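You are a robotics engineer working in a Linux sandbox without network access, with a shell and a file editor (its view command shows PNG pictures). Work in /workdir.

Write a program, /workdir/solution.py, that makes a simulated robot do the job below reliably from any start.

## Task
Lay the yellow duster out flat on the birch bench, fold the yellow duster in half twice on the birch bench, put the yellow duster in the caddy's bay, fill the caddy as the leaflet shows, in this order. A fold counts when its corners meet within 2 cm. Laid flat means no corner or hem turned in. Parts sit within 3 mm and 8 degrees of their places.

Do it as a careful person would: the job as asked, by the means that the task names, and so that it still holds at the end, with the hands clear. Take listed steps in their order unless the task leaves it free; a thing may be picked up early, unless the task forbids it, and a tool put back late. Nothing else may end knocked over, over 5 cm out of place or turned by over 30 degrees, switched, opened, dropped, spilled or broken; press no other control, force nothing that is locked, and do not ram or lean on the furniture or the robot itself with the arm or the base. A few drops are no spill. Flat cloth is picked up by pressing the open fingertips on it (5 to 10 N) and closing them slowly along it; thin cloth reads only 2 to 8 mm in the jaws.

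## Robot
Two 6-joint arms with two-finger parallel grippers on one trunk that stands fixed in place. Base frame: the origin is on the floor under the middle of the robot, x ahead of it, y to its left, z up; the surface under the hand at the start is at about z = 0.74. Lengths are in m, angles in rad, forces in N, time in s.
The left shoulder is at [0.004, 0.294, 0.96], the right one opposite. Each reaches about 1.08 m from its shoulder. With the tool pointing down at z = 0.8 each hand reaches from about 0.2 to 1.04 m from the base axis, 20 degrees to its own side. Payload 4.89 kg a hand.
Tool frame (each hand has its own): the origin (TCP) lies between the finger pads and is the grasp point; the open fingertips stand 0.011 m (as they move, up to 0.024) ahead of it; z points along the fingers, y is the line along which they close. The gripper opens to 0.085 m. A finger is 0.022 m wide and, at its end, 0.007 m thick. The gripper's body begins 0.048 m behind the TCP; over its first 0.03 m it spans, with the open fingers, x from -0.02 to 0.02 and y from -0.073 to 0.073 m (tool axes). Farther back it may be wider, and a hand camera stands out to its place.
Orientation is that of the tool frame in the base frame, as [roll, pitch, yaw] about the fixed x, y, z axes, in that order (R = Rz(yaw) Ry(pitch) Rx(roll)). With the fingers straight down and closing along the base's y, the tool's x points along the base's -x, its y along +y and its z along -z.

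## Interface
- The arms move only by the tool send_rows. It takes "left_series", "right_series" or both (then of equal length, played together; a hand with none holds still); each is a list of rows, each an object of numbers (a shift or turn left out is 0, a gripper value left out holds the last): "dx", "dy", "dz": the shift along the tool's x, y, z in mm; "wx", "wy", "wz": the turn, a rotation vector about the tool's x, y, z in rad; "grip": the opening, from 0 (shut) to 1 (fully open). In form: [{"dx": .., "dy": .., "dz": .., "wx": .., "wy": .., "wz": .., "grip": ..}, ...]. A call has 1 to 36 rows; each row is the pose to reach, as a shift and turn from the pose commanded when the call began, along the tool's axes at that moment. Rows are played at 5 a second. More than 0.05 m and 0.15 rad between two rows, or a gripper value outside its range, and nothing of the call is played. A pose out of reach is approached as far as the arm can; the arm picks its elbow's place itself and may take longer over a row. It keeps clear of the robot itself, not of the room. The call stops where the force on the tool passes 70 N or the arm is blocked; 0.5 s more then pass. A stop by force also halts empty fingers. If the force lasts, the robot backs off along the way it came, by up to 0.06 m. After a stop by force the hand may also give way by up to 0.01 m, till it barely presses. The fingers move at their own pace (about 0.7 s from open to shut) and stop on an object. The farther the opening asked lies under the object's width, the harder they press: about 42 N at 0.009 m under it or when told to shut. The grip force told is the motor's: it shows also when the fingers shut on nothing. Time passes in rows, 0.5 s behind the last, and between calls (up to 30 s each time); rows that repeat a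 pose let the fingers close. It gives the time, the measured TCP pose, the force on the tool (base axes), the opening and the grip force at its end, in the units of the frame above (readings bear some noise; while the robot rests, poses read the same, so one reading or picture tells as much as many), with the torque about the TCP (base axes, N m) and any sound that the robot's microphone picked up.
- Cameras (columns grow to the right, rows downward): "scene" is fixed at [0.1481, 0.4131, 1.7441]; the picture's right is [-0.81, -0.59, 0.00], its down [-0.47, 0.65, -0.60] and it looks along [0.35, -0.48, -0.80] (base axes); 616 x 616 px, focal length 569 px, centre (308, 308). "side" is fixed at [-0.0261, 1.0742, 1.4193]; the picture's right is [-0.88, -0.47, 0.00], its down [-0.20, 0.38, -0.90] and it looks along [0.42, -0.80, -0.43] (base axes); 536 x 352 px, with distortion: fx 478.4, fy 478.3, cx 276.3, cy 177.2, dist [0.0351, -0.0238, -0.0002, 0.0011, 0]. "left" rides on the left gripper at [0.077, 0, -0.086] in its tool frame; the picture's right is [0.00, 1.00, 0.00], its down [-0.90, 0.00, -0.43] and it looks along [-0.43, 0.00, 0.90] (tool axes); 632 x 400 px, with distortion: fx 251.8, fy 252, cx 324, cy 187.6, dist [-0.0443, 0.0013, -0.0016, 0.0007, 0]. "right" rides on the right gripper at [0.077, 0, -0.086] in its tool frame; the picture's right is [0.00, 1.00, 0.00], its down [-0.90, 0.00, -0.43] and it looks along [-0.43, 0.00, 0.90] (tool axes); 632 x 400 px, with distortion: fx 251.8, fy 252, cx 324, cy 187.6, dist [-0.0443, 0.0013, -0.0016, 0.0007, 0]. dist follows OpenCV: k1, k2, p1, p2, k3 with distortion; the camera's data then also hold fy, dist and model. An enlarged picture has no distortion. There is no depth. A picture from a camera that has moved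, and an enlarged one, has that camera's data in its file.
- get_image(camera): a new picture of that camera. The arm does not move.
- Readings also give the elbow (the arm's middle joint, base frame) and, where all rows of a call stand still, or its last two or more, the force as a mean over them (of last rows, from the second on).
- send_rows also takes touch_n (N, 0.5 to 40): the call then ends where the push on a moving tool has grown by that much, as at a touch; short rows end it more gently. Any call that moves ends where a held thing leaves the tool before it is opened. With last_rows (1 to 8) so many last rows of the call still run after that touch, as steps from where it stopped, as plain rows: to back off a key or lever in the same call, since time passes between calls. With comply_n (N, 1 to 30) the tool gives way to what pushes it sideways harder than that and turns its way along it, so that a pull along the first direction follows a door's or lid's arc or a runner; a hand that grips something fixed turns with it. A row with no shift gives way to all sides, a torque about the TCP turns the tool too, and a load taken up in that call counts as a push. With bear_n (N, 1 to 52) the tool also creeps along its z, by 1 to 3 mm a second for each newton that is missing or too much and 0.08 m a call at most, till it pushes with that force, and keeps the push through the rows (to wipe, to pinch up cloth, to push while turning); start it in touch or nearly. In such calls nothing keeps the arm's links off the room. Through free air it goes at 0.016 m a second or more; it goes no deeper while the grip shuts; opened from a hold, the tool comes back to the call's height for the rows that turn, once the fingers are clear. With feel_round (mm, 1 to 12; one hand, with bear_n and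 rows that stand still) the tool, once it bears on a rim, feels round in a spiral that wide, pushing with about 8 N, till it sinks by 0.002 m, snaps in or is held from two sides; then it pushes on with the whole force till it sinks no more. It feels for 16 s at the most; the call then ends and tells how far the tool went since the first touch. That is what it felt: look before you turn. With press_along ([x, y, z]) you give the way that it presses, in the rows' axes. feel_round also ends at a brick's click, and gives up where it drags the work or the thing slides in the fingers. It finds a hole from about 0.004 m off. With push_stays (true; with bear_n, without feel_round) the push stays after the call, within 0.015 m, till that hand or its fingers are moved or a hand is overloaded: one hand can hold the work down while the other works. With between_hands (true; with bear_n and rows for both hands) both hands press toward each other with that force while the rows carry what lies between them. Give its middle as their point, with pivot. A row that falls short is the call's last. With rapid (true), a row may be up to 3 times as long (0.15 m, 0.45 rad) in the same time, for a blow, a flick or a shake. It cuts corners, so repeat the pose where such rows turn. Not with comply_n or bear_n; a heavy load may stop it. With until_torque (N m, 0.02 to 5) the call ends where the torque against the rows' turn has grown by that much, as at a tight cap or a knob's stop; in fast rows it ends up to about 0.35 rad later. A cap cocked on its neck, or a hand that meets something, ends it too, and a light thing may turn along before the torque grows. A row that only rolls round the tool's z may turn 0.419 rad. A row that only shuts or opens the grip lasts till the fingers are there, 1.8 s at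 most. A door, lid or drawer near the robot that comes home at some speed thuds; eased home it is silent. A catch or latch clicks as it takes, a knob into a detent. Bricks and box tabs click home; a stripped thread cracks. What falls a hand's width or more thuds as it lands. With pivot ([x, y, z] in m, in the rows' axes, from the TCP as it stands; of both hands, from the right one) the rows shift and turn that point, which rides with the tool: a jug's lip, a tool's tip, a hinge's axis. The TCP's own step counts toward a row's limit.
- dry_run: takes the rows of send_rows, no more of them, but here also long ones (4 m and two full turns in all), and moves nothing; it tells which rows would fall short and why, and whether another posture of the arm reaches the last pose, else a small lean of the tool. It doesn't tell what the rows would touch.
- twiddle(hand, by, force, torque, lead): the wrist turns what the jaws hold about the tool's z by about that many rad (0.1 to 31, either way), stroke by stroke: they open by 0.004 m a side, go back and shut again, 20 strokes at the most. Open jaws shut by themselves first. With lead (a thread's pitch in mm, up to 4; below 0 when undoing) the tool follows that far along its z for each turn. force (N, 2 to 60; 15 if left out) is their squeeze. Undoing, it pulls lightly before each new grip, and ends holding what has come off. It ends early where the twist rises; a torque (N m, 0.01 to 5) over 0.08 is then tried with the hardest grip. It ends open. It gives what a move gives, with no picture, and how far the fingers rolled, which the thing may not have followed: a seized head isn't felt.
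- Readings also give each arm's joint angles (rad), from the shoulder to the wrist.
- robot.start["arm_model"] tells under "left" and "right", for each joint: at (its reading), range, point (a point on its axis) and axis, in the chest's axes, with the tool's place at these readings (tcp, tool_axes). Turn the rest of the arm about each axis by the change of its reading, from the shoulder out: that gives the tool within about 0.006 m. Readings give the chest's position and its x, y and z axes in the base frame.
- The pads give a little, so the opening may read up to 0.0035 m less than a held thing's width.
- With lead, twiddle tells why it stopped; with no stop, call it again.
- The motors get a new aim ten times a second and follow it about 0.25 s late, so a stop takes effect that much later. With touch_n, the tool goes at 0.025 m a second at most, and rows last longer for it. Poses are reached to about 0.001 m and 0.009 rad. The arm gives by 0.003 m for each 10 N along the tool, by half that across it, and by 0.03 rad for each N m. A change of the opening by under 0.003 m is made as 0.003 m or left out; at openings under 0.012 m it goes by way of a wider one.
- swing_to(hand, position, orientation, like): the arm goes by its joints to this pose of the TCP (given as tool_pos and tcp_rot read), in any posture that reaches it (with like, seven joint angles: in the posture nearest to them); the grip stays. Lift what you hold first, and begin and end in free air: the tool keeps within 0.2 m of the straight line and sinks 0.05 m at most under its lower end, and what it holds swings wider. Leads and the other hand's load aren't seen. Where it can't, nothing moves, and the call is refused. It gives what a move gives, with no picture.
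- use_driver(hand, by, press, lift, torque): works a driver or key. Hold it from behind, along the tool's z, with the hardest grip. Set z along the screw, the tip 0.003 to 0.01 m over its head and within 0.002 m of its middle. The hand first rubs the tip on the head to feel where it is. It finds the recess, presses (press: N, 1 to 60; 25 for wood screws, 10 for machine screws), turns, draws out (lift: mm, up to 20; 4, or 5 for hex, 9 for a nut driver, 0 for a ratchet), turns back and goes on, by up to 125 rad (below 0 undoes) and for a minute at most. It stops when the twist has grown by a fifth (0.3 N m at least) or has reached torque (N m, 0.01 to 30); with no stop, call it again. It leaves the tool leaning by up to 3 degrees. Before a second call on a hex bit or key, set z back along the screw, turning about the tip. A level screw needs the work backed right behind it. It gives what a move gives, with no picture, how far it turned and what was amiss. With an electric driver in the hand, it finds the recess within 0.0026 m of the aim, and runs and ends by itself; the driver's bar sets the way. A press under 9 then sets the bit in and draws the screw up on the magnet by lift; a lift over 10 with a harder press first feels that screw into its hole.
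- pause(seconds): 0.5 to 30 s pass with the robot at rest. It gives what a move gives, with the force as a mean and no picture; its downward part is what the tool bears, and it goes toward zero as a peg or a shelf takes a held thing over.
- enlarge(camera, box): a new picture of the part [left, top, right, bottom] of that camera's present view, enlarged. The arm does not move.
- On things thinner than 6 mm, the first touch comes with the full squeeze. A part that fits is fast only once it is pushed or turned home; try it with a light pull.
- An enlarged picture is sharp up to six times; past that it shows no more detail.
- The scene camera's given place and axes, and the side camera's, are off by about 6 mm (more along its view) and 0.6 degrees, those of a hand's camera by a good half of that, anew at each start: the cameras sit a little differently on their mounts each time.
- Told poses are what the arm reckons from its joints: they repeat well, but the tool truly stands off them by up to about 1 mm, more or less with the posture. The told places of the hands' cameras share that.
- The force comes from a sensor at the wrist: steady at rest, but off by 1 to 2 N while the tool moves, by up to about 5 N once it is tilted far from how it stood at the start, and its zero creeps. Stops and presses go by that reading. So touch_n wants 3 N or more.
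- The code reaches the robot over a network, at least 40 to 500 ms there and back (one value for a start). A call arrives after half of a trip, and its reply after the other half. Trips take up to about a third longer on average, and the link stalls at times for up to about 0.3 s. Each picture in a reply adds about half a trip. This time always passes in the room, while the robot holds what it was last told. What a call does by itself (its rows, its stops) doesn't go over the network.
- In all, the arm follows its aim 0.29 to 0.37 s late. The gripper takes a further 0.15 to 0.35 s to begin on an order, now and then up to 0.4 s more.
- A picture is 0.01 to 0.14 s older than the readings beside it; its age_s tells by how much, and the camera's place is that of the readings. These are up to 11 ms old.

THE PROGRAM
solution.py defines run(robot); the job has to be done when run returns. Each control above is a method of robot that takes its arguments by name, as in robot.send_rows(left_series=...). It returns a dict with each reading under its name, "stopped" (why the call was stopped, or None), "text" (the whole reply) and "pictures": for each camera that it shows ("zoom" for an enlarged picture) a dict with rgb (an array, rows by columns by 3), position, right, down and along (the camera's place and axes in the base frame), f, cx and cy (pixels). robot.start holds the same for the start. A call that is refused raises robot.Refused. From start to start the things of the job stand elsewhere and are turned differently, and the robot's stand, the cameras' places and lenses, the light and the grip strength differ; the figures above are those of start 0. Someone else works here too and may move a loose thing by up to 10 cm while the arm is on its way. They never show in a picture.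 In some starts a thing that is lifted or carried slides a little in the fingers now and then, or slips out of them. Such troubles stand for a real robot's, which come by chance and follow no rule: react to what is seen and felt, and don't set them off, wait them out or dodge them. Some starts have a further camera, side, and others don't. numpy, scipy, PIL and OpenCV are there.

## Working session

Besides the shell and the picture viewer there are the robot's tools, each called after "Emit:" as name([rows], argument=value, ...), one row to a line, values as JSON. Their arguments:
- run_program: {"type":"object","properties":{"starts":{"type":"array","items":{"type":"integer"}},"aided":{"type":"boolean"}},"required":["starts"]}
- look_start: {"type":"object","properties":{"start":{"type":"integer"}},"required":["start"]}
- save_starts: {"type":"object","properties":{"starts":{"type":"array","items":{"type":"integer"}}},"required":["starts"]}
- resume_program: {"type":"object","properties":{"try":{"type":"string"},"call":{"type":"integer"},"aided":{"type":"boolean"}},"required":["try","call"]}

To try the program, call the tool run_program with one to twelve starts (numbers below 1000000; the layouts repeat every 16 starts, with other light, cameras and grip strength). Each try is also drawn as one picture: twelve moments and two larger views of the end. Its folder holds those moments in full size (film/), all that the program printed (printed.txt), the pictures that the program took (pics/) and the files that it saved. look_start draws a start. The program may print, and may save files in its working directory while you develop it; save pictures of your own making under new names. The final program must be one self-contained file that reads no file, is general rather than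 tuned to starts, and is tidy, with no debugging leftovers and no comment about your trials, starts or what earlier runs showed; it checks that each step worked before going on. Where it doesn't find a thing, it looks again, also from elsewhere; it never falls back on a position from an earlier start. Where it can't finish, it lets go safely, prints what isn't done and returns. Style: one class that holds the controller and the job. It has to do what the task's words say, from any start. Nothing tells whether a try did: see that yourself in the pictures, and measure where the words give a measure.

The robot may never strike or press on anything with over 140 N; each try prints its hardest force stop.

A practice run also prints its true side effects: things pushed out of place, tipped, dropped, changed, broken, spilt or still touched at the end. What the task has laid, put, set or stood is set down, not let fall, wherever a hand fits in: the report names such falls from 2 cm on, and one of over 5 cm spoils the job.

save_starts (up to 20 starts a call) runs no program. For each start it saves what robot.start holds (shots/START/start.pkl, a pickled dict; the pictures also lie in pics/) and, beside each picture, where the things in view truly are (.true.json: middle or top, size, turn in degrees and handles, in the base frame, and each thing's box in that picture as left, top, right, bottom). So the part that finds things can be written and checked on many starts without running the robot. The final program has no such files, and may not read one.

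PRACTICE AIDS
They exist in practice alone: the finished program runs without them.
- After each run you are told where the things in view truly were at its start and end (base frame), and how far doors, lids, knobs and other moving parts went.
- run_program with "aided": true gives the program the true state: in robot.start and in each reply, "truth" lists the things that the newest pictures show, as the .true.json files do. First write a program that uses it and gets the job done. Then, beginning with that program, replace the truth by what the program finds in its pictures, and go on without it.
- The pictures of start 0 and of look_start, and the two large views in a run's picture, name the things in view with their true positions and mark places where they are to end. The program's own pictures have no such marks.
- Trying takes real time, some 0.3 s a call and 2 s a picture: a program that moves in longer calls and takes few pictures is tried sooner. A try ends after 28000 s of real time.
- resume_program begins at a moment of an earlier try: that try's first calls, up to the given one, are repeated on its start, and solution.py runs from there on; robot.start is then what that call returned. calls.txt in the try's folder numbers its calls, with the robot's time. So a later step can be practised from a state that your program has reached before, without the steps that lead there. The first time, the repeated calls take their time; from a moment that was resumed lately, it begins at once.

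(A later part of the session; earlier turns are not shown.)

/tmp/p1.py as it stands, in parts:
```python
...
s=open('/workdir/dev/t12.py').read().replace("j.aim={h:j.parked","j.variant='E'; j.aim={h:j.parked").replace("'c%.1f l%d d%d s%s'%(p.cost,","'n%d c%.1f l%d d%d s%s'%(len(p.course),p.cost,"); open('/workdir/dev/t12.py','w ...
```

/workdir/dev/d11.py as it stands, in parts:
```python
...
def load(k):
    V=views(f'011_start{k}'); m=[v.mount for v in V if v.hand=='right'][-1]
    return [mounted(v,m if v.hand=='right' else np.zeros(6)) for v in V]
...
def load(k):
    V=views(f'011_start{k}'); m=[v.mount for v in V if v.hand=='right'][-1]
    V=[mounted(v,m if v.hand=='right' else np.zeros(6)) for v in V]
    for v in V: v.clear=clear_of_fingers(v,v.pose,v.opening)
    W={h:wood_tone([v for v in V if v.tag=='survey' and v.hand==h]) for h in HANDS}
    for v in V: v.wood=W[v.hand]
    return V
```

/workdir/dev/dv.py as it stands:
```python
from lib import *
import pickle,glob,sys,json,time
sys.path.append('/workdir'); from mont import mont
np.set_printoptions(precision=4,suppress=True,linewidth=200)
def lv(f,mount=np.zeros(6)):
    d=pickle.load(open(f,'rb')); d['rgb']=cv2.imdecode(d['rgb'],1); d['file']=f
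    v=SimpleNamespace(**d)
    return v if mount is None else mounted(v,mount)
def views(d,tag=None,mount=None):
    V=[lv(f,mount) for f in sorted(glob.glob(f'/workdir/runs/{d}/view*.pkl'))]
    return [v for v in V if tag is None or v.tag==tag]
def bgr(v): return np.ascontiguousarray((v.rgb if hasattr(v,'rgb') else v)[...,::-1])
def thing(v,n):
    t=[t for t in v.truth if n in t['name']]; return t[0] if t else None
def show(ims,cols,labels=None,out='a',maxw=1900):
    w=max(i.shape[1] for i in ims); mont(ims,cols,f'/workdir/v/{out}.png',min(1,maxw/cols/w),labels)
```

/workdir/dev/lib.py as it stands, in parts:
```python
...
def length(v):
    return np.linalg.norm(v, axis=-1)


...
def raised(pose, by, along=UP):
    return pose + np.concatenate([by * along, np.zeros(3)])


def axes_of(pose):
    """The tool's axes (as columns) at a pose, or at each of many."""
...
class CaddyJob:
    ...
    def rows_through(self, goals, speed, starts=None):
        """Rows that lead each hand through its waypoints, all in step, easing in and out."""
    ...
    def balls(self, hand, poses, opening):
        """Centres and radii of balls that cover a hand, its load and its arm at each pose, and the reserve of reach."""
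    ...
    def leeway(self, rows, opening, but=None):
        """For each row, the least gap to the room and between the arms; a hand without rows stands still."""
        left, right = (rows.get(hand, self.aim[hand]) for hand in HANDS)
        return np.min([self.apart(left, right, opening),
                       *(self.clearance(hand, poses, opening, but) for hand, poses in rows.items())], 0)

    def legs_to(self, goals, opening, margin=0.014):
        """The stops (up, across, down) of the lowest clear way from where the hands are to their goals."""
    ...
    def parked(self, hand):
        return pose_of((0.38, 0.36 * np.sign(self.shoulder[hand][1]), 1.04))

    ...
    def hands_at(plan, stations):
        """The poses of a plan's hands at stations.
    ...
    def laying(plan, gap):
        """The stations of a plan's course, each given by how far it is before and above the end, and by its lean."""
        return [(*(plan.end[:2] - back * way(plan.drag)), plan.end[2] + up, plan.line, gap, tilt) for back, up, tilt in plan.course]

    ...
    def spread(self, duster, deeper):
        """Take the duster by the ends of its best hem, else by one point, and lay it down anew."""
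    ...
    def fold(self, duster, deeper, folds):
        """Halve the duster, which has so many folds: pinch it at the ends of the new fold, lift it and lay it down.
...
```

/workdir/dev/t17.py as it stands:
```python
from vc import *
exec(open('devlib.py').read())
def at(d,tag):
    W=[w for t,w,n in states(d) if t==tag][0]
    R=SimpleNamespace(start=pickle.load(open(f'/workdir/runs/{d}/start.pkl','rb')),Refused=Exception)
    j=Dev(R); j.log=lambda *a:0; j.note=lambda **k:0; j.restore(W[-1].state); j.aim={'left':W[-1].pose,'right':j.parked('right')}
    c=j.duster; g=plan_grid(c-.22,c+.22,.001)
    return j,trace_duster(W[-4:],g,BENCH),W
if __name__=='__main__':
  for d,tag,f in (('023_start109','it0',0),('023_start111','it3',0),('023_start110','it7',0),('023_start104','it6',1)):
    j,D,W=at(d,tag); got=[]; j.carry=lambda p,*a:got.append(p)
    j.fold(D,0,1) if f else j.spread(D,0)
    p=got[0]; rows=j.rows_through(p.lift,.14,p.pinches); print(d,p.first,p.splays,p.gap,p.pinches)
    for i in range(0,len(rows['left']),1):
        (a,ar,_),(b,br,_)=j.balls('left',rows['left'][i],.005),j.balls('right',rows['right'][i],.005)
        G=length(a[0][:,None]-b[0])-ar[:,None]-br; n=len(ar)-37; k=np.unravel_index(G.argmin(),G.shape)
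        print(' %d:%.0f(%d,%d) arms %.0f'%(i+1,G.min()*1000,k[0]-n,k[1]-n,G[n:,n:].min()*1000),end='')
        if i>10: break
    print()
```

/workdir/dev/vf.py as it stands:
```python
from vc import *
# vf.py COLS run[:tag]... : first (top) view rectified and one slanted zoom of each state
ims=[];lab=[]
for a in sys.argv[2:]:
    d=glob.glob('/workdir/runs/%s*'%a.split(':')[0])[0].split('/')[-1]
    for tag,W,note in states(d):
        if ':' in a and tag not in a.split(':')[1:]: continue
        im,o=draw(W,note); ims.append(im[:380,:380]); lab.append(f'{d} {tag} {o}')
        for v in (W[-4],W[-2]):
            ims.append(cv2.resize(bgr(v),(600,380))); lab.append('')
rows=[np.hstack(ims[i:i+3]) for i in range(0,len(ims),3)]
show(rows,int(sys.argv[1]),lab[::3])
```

View /workdir/v/a.png

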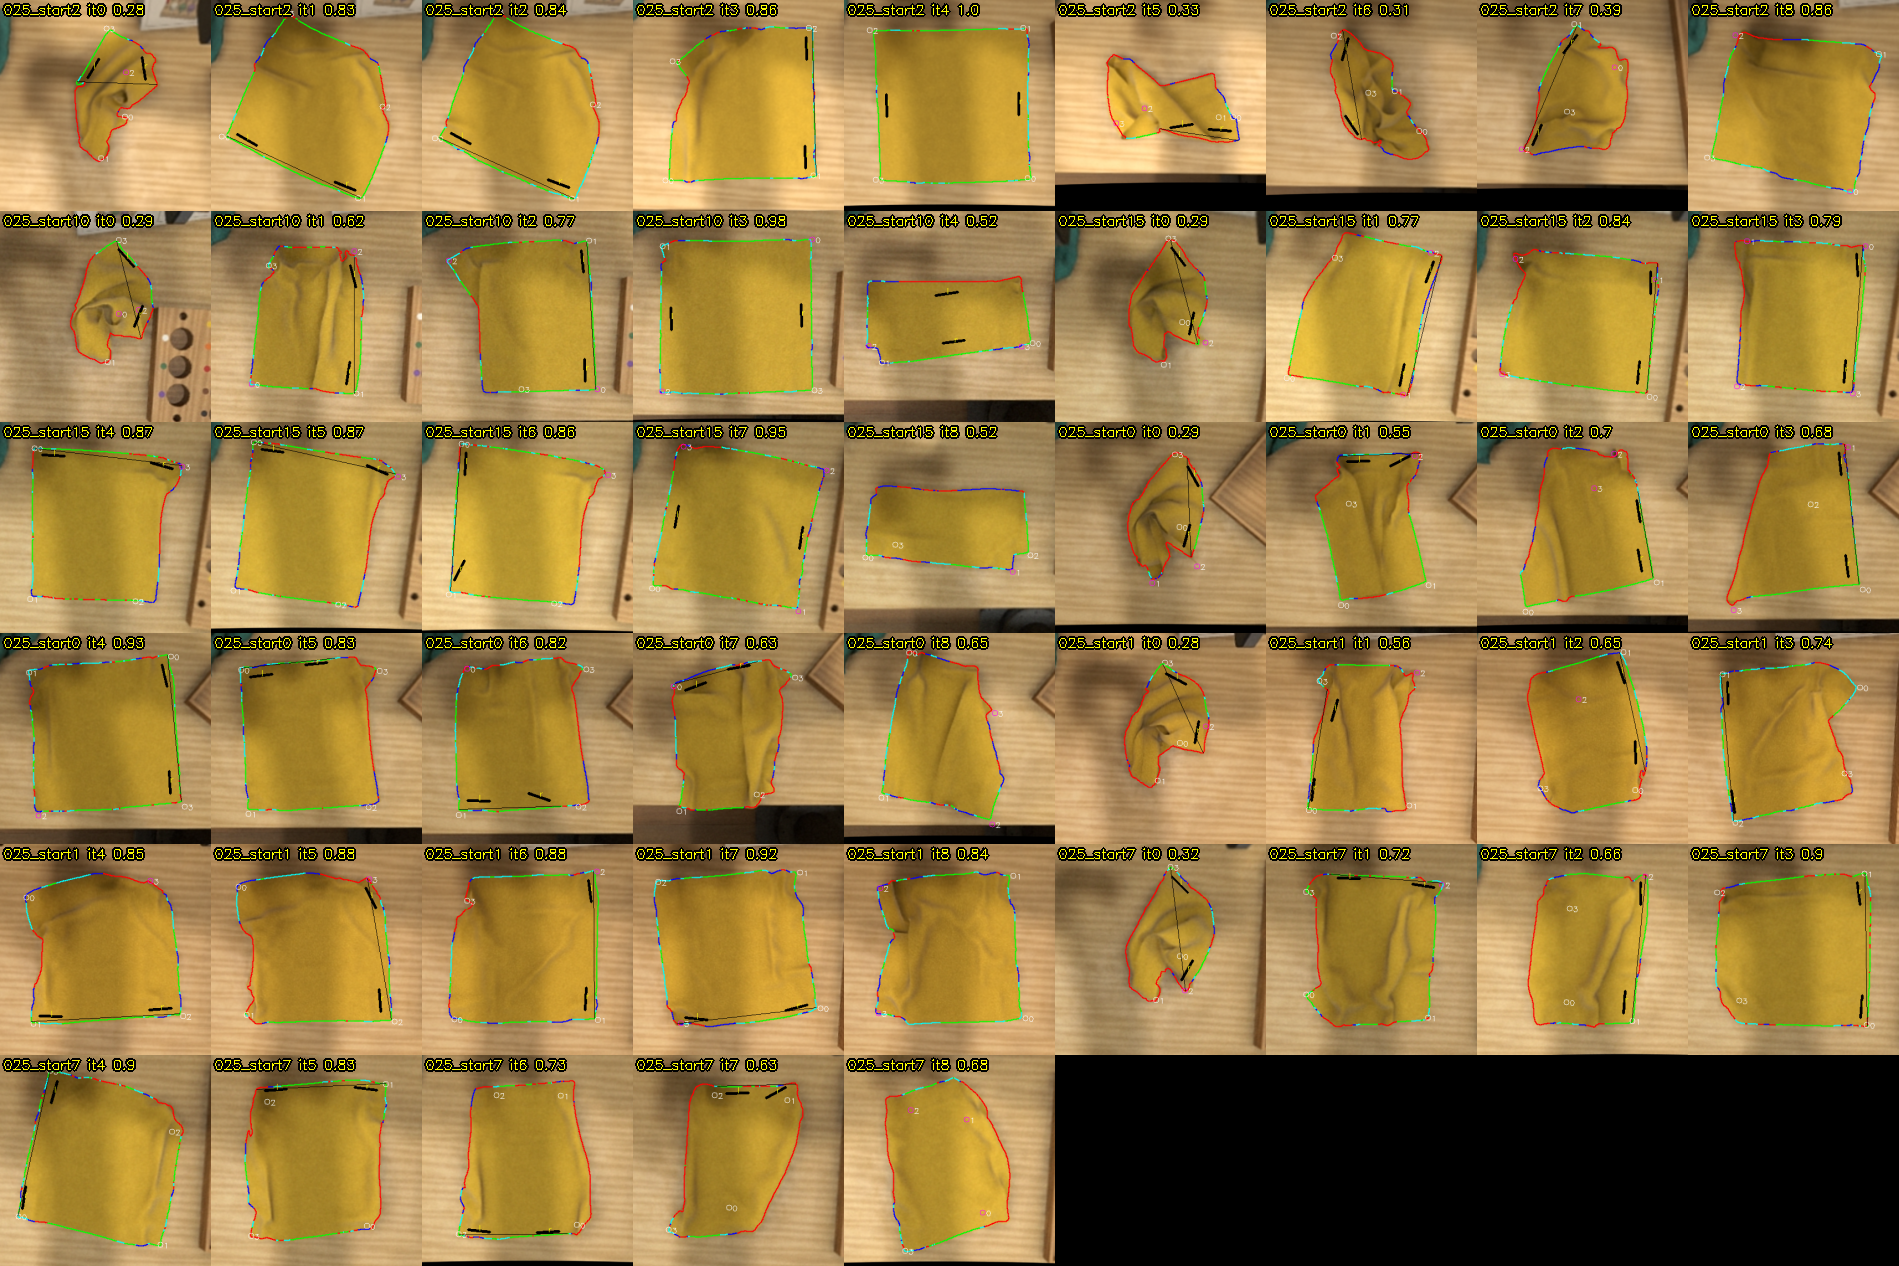

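```bash
cd /workdir/dev; grep -A4 "stage 0.*open 0.9[58]\|stage 1" ../runs/025_start10/log.txt ../runs/025_start15/log.txt -h | cut -c1-250; tail -12 ../runs/025_start10/log.txt | cut -c1-200; tail -4 ../runs/025_start10/calls.txt | cut -c1-300; grep -h "  !" ../runs/025_start{14,3,5,0}/log.txt | cut -c1-220; python3 vf.py 1 025_start10:it4 025_start15:it8:it3:it5
```

```text
[96 236] SHAPE it3 stage 0 area 0.989 rect [0.276 0.278] sides [0.267 0.263 0.272 0.27 ] diag [0.373 0.385] h98 0.007 TRUE open 0.98 half 0.272 quarter 0.385 top 0.752 cz 0.746 bay 0
[96 236] plan cost 1.9297365093340522 splay {'left': 0, 'right': 0} first 1.595986042587958 line 1.5707963267948966 drag 0.0 [0.4818 0.34   0.752 ] 4
[100 260] pinched [0.0064, 0.0051] [0.0016, 0.0026] None
[102 265] stretch 0.2354013124578836 0.31540131245788366 0.24335044560925229 [-0.2 -2.2  0.3] [-0.1  1.9 -0.4]
[103 266] hang [0.0016, 0.0026]
[118 295] SHAPE it4 stage 1 area 0.508 rect [0.149 0.296] sides [0.272 0.147 0.272 0.121] diag [0.311 0.295] h98 0.015 TRUE open 0.52 half 0.039 quarter 0.296 top 0.758 cz 0.747 bay 0
[118 295] plan cost 2.437812838938334 splay {'left': 0, 'right': 0.6} first 0.1445082352200916 line 1.9198621771937612 drag 0.34906585039886595 [0.4933 0.3069 0.752 ] 4
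[122 316] pinched [0.0029, 0.0026] [0.0026, 0.0026] None
[124 323] stretch 0.0938404070375144 0.2938404070375143 0.08688245603041173 [ 0.9 -3.5  1.2] [-1.   4.5 -0.8]
[125 324] hang [0.0026, 0.0026]
--
[201 490] SHAPE it7 stage 0 area 0.921 rect [0.269 0.27 ] sides [0.257 0.262 0.252 0.262] diag [0.37 0.36] h98 0.039 TRUE open 0.95 half 0.263 quarter 0.380 top 0.758 cz 0.758 bay 0
[201 490] plan cost 2.0522237349658257 splay {'left': 0, 'right': 0.25} first 1.4045584651924719 line 1.5707963267948974 drag 0.0 [0.5317 0.3675 0.752 ] 4
[205 510] pinched [0.0021, 0.0021] [0.0021, 0.0021] None
[207 516] stretch 0.22791397501073965 0.34791397501073973 0.24970754367245102 [ 0.7 -1.9 -0.9] [ 0.3  1.  -0.1]
[208 517] hang [0.0021, 0.0021]
[223 545] SHAPE it8 stage 1 area 0.502 rect [0.144 0.294] sides [0.121 0.263 0.14  0.267] diag [0.306 0.285] h98 0.013 TRUE open 0.52 half 0.059 quarter 0.298 top 0.754 cz 0.753 bay 0
  File "solution.py", line 1788, in run
    d=j.see_duster(); T=j.shape_log(d,'%s stage %d'%(j.tag,done))
  File "solution.py", line 1273, in see_duster
    self.face("left", at_height(near, BENCH), 0.46)
    ~~~~~~~~~^^^^^^^^^^^^^^^^^^^^^^^^^^^^^^^^^^^^^^
  File "solution.py", line 991, in face
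    self.travel({other: self.parked(other)})
    ~~~~~~~~~~~^^^^^^^^^^^^^^^^^^^^^^^^^^^^^
  File "solution.py", line 982, in travel
    raise RuntimeError(f"the arm didn't get to its goal: {stopped or 'out of reach'}")
RuntimeError: the arm didn't get to its goal: out of reach

126 327.4 s send_rows
127 330.7 s send_rows
128 332.6 s send_rows
129 338.6 s send_rows
[43 101]    ! send_rows ['stopped in row 8 (left hand): the arm was blocked (arm near the other arm); the commanded pose is now the measured one']
[48 125]    ! send_rows ['right hand out of reach, approached as far as the arm can: row 2 (row 2: joint 3 at its end (1 is at the shoulder); short by 0.059 m and 0.0 rad)']
[100 244]    ! send_rows ['stopped in row 5 (right hand): the held thing left the tool; the commanded pose is now the measured one']
[124 303]    ! send_rows ['right hand out of reach, approached as far as the arm can: row 2 (row 2: joint 3 at its end (1 is at the shoulder); short by 0.032 m and 0.0 rad)']
[176 444]    ! send_rows ['right hand out of reach, approached as far as the arm can: row 2 (row 2: joint 3 at its end (1 is at the shoulder); short by 0.006 m and 0.0 rad)']
[202 504]    ! send_rows ['right hand out of reach, approached as far as the arm can: row 2 (row 2: joint 3 at its end (1 is at the shoulder); short by 0.031 m and 0.0 rad)']
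[41 94]    ! send_rows ['stopped in row 9 (left hand): the held thing left the tool; the commanded pose is now the measured one']
[77 181]    ! send_rows ['right hand out of reach, approached as far as the arm can: row 2 (row 2: joint 3 at its end (1 is at the shoulder); short by 0.01 m and 0.0 rad)']
[186 486]    ! send_rows ['right hand out of reach, approached as far as the arm can: row 2 (row 2: joint 3 at its end (1 is at the shoulder); short by 0.007 m and 0.0 rad)']
[126 352]    ! send_rows ['stopped in row 4 (left hand): the held thing left the tool; the commanded pose is now the measured one']
[149 424]    ! send_rows ['right hand out of reach, approached as far as the arm can: row 18 (row 18: the arm would meet the other arm; short by 0.007 m and 0.0 rad)']
[151 434]    ! send_rows ['right hand out of reach, approached as far as the arm can: row 2 (row 2: the arm would meet the other arm; short by 0.011 m and 0.0 rad)']
```

View /workdir/v/a.png

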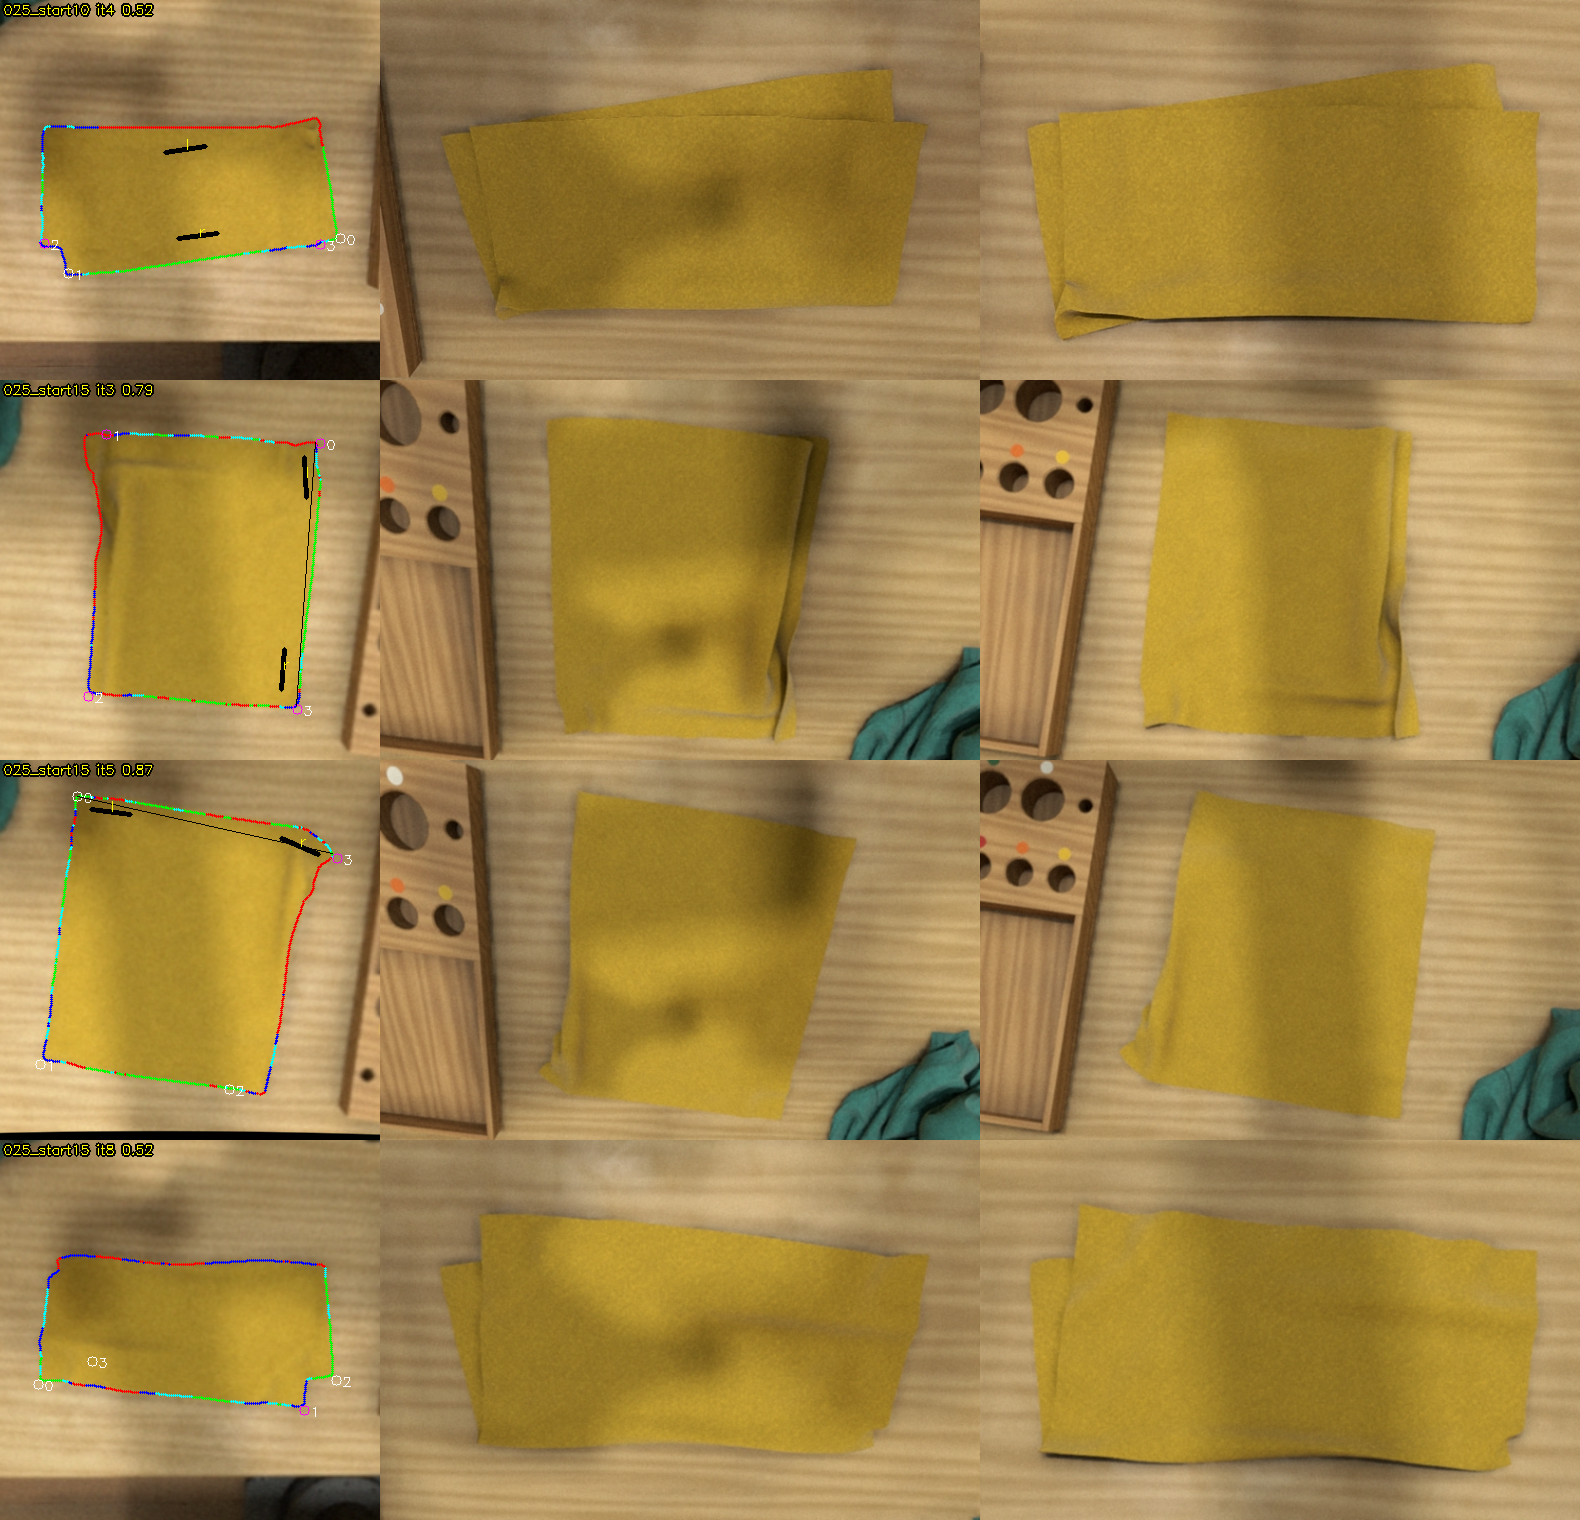

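```bash
cd /workdir/dev; tail -22 ../runs/025_start14/log.txt | head -8 | cut -c1-200; cat > t20.py <<'E'
from t17 import *
for d,tag,f in (('025_start14','it1',0),('025_start0','it6',0),('025_start10','it4',1)):
    j,D,W=at(d,tag); j.variant={'025_start14':'S2o','025_start0':'E-','025_start10':'S2E'}[d]; got=[]; j.carry=lambda p,*a:got.append(p)
    j.fold(D,0,1) if f else j.spread(D,0)
    p=got[0]; rows=j.rows_through(p.lift,.14,{h:q[0] for h,q in p.lift.items()}); print(d,p.first,p.splays,p.gap,p.pinches)
    for i in range(0,len(rows['left']),2):
        (a,ar,_),(b,br,_)=j.balls('left',rows['left'][i],.005),j.balls('right',rows['right'][i],.005)
        G=length(a[0][:,None]-b[0])-ar[:,None]-br; n=len(ar)-37; k=np.unravel_index(G.argmin(),G.shape); k2=np.unravel_index(G[n:,n:-4].argmin(),G[n:,n:-4].shape)
        print(' %d:%.0f(%d,%d) arms %.0f(%d,%d)'%(i+1,G.min()*1000,k[0]-n,k[1]-n,G[n:,n:-4].min()*1000,*k2),end='')
    print()
E
python3 t20.py; ls ../runs/025_start14/film | head -20; python3 -c "
import pickle;s=pickle.load(open('/workdir/shots/14/start.pkl','rb'));print(s['arm_model']['left']);print(s.keys())"
```

```text
[16 33] pinched [0.0092, 0.0044] [0.0096, 0.0022] None
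[18 41] stretch 0.08263632462530733 0.18263632462530727 0.11178044404375433 [ 1.5 -1.5 -0.4] [ 0.9  1.  -0.2]
[23 50] hang [0.0081, 0.0022]
[38 82] SHAPE it1 stage 0 area 0.633 rect [0.206 0.265] sides [0.159 0.263 0.176 0.24 ] diag [0.295 0.309] h98 0.045 TRUE open 0.65 half 0.180 quarter 0.317 top 0.781 cz 0.759 bay 0
[38 82] hem 0.36 [[0.746, 0.316], [0.481, 0.33]] 0.5730170088901582
[38 82] plan cost 0.5730170088901582 splay {'left': 0.5, 'right': 0.45} first -0.02621798163253774 line 1.5707963267948968 drag 3.141592653589793 [0.4674 0.25   0.746 ] 4
[42 99] pinched [0.003, 0.0019] [0.003, 0.0019] None
[43 101]    ! send_rows ['stopped in row 8 (left hand): the arm was blocked (arm near the other arm); the commanded pose is now the measured one']
025_start14 -0.025104567510732353 {'left': 0.5, 'right': 0.45} 0.14655644918426172 {'left': array([ 0.7103,  0.3187,  0.7688, -1.9352, -0.1604, -0.4205]), 'right': array([ 0.5162,  0.3244,  0.7661,  1.7131, -0.    ,  0.    ])}
 1:27(29,33) arms 28(29,32) 3:70(-27,-27) arms 82(29,32) 5:63(18,33) arms 67(8,29) 7:16(11,33) arms 24(9,30) 9:11(11,33) arms 30(11,32) 11:42(11,33) arms 56(11,32) 13:94(11,33) arms 103(11,32) 15:112(-27,-27) arms 162(11,32) 17:114(-27,-27) arms 221(11,31) 19:112(-27,-27) arms 247(29,32) 21:113(-27,-27) arms 266(29,32) 23:113(-27,-27) arms 270(36,32)
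025_start0 1.5966471057033127 {'left': 0.5, 'right': 0.45} 0.08293982767753014 {'left': array([ 0.3465,  0.4775,  0.7661, -0.4372,  0.    , -0.    ]), 'right': array([ 0.3495,  0.365 ,  0.7686,  0.0808, -0.598 , -0.0484])}
 1:10(-57,-2) arms 78(35,32) 3:21(-27,-2) arms 107(30,32) 5:18(2,-52) arms 114(6,29) 7:27(2,-52) arms 101(6,29) 9:54(-27,-2) arms 147(6,29) 11:54(-27,-2) arms 186(29,32) 13:54(-27,-2) arms 193(29,32) 15:54(-27,-2) arms 200(29,32) 17:54(-27,-2) arms 204(29,32)
025_start10 0.14451184175591406 {'left': 0, 'right': 0.6} 0.0938415567542884 {'left': array([ 0.4792,  0.3367,  0.7686,  0.1445, -0.5937, -0.0864]), 'right': array([0.3805, 0.3223, 0.7661, 0.1445, 0.    , 0.    ])}
 1:16(-52,-56) arms 56(29,32) 3:17(-51,-57) arms 53(29,32) 5:12(-52,-57) arms 49(5,28) 7:10(-52,-57) arms 50(29,32) 9:11(-51,-57) arms 60(29,32) 11:10(-52,-57) arms 74(29,32) 13:10(-51,-57) arms 91(29,32) 15:11(-52,-57) arms 112(29,32) 17:10(-51,-57) arms 131(29,32) 19:11(-51,-57) arms 151(30,32) 21:10(-52,-57) arms 157(35,32) 23:10(-51,-57) arms 157(35,32) 25:11(-52,-57) arms 158(35,32)
00_0s.png
01_6s.png
02_17s.png
03_25s.png
04_31s.png
05_46s.png
06_55s.png
07_67s.png
08_74s.png
09_79s.png
10_97s.png
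11_101s.png
{'at': [0.37996, 0.33912, 0.0, 1.41878, 1.7579, 1.57097, 0.38101], 'range': [[-2.96706, 2.96706], [-1.65806, 1.95477], [0.0, 0.0], [0.03491, 2.86234], [-1.15192, 4.76475], [-2.96706, 2.96706], [-3.05433, 3.05433]], 'point': [[0.06, 0.42, 0.0], [0.0088, 0.2918, 0.0], [0.0088, 0.2918, 0.0], [0.1887, 0.3611, 0.4008], [0.5464, 0.2182, 0.3279], [0.4993, 0.1003, 0.3279], [0.5922, 0.0632, 0.2279]], 'axis': [[0.0, 0.0, -1.0], [0.3709, 0.9287, 0.0], [0.0, 0.0, 0.0], [0.3709, 0.9287, 0.0], [-0.3709, -0.9287, 0.0], [0.9287, -0.3709, 0.0], [-0.0001, -0.0002, 1.0]], 'slides': [False, False, False, False, False, False, False], 'tcp': [0.5922, 0.0632, 0.0858], 'tool_axes': [[-1.0, -0.001, -0.0001], [-0.001, 1.0, 0.0002], [0.0001, 0.0002, -1.0]]}
dict_keys(['stopped', 'text', 'time_s', 'left_tool_pos', 'left_tcp_rot', 'left_contact_force', 'left_wrist_torque', 'left_grip_width', 'left_gripper_force', 'left_joint angles', 'left_elbow', 'right_tool_pos', 'right_tcp_rot', 'right_contact_force', 'right_wrist_torque', 'right_grip_width', 'right_gripper_force', 'right_joint angles', 'right_elbow', 'chest position', 'chest axes', 'pictures', 'arm_model'])
```

View /workdir/runs/025_start14/film.png

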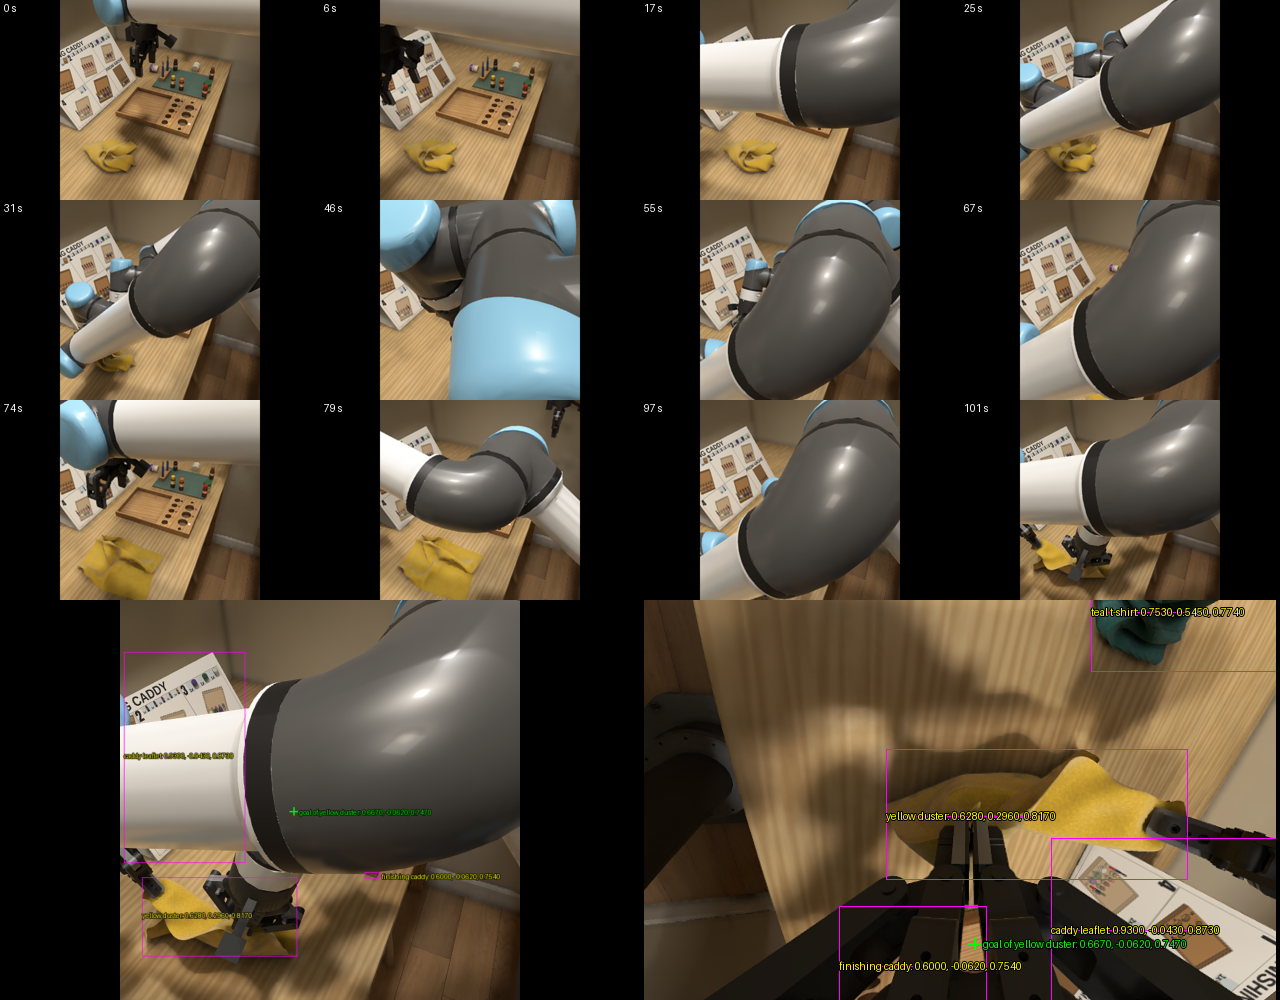

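View /workdir/runs/025_start10/film.png

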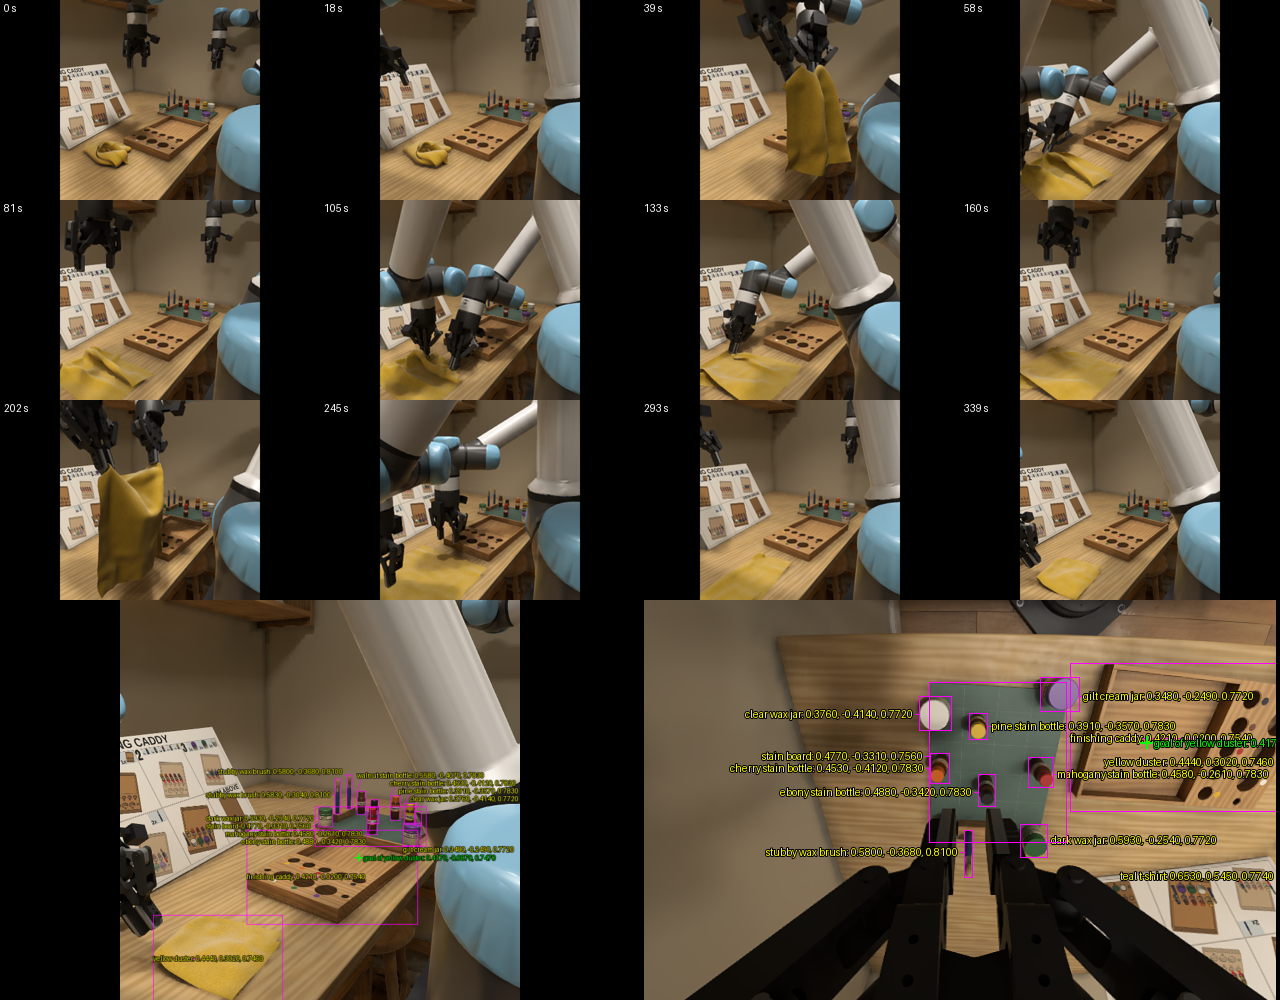

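```bash
cd /workdir/dev; cat > t21.py <<'E'
from t17 import *
j,D,W=at('025_start10','it4'); j.variant='S2E'; got=[]; j.carry=lambda p,*a:got.append(p)
j.fold(D,0,1); p=got[0]; e=j.hands_at(p,j.laying(p,p.gap)); j.aim={h:raised(q[-1],-.05,axes_of(q[-1])[:,2]) for h,q in e.items()}; print(j.aim,j.leeway(j.aim,.016))
for leg in j.legs_to({'right':j.parked('right')},.016): print(leg)
E
python3 t21.py
```

```text
{'left': array([ 0.5167,  0.3653,  0.8133,  1.9199, -0.5638, -0.2052]), 'right': array([ 0.5599,  0.2393,  0.8011,  1.9199, -0.769 ,  0.3586])} [0.0314]
{'right': array([[ 0.5599,  0.2393,  0.8011,  1.9199, -0.769 ,  0.3586]])}
{'right': array([[ 0.4699, -0.0604,  0.9205,  0.9599, -0.3845,  0.1793],
       [ 0.38  , -0.36  ,  1.04  , -0.    ,  0.    ,  0.    ]])}
{'right': array([[ 0.38, -0.36,  1.04, -0.  ,  0.  ,  0.  ]])}
```

```bash
cd /workdir/dev; timeout 550 python3 vc.py 9 025_start4 025_start5 025_start8 025_start13 025_start3; grep -B2 -A2 "pinched \[0.0[24]" ../runs/025_start{5,13}/log.txt -h | cut -c1-200
```

```text
[38 82] plan cost 0.6294931055849515 splay {'left': 0.5, 'right': 0.6} first 1.5827650518263094 line 1.5707963267948972 drag 3.141592653589793 [0.4453 0.315  0.746 ] 4
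[41 94]    ! send_rows ['stopped in row 9 (left hand): the held thing left the tool; the commanded pose is now the measured one']
[42 96] pinched [0.0445, 0.0364] [0.038, 0.0364] None
[44 105] stretch 0.08002533624868913 0.15002533624868908 0.15002533624868908 [-0.7  0.2 -0.2] [-0.1  2.2 -1.5]
[52 121] hang [0.038, 0.0376]
--
[12 17] plan cost 3.6945325980751047 splay {'left': 0.25, 'right': 0.6} first 2.8702624862017196 line 1.570796326794897 drag 3.141592653589793 [0.3593 0.3775 0.746 ] 4
[15 31]    ! send_rows ['stopped in row 11 (left hand): the held thing left the tool; the commanded pose is now the measured one']
[16 33] pinched [0.0256, 0.0272] [0.0256, 0.0256] None
[17 35]    ! send_rows ['stopped in row 5 (right hand): the held thing left the tool; the commanded pose is now the measured one']
[20 52] stretch 0.05210683694651801 0.29210683694651807 0.29210683694651807 [-1.2 -0.3  0.5] [-0.8  1.9 -0.4]
```

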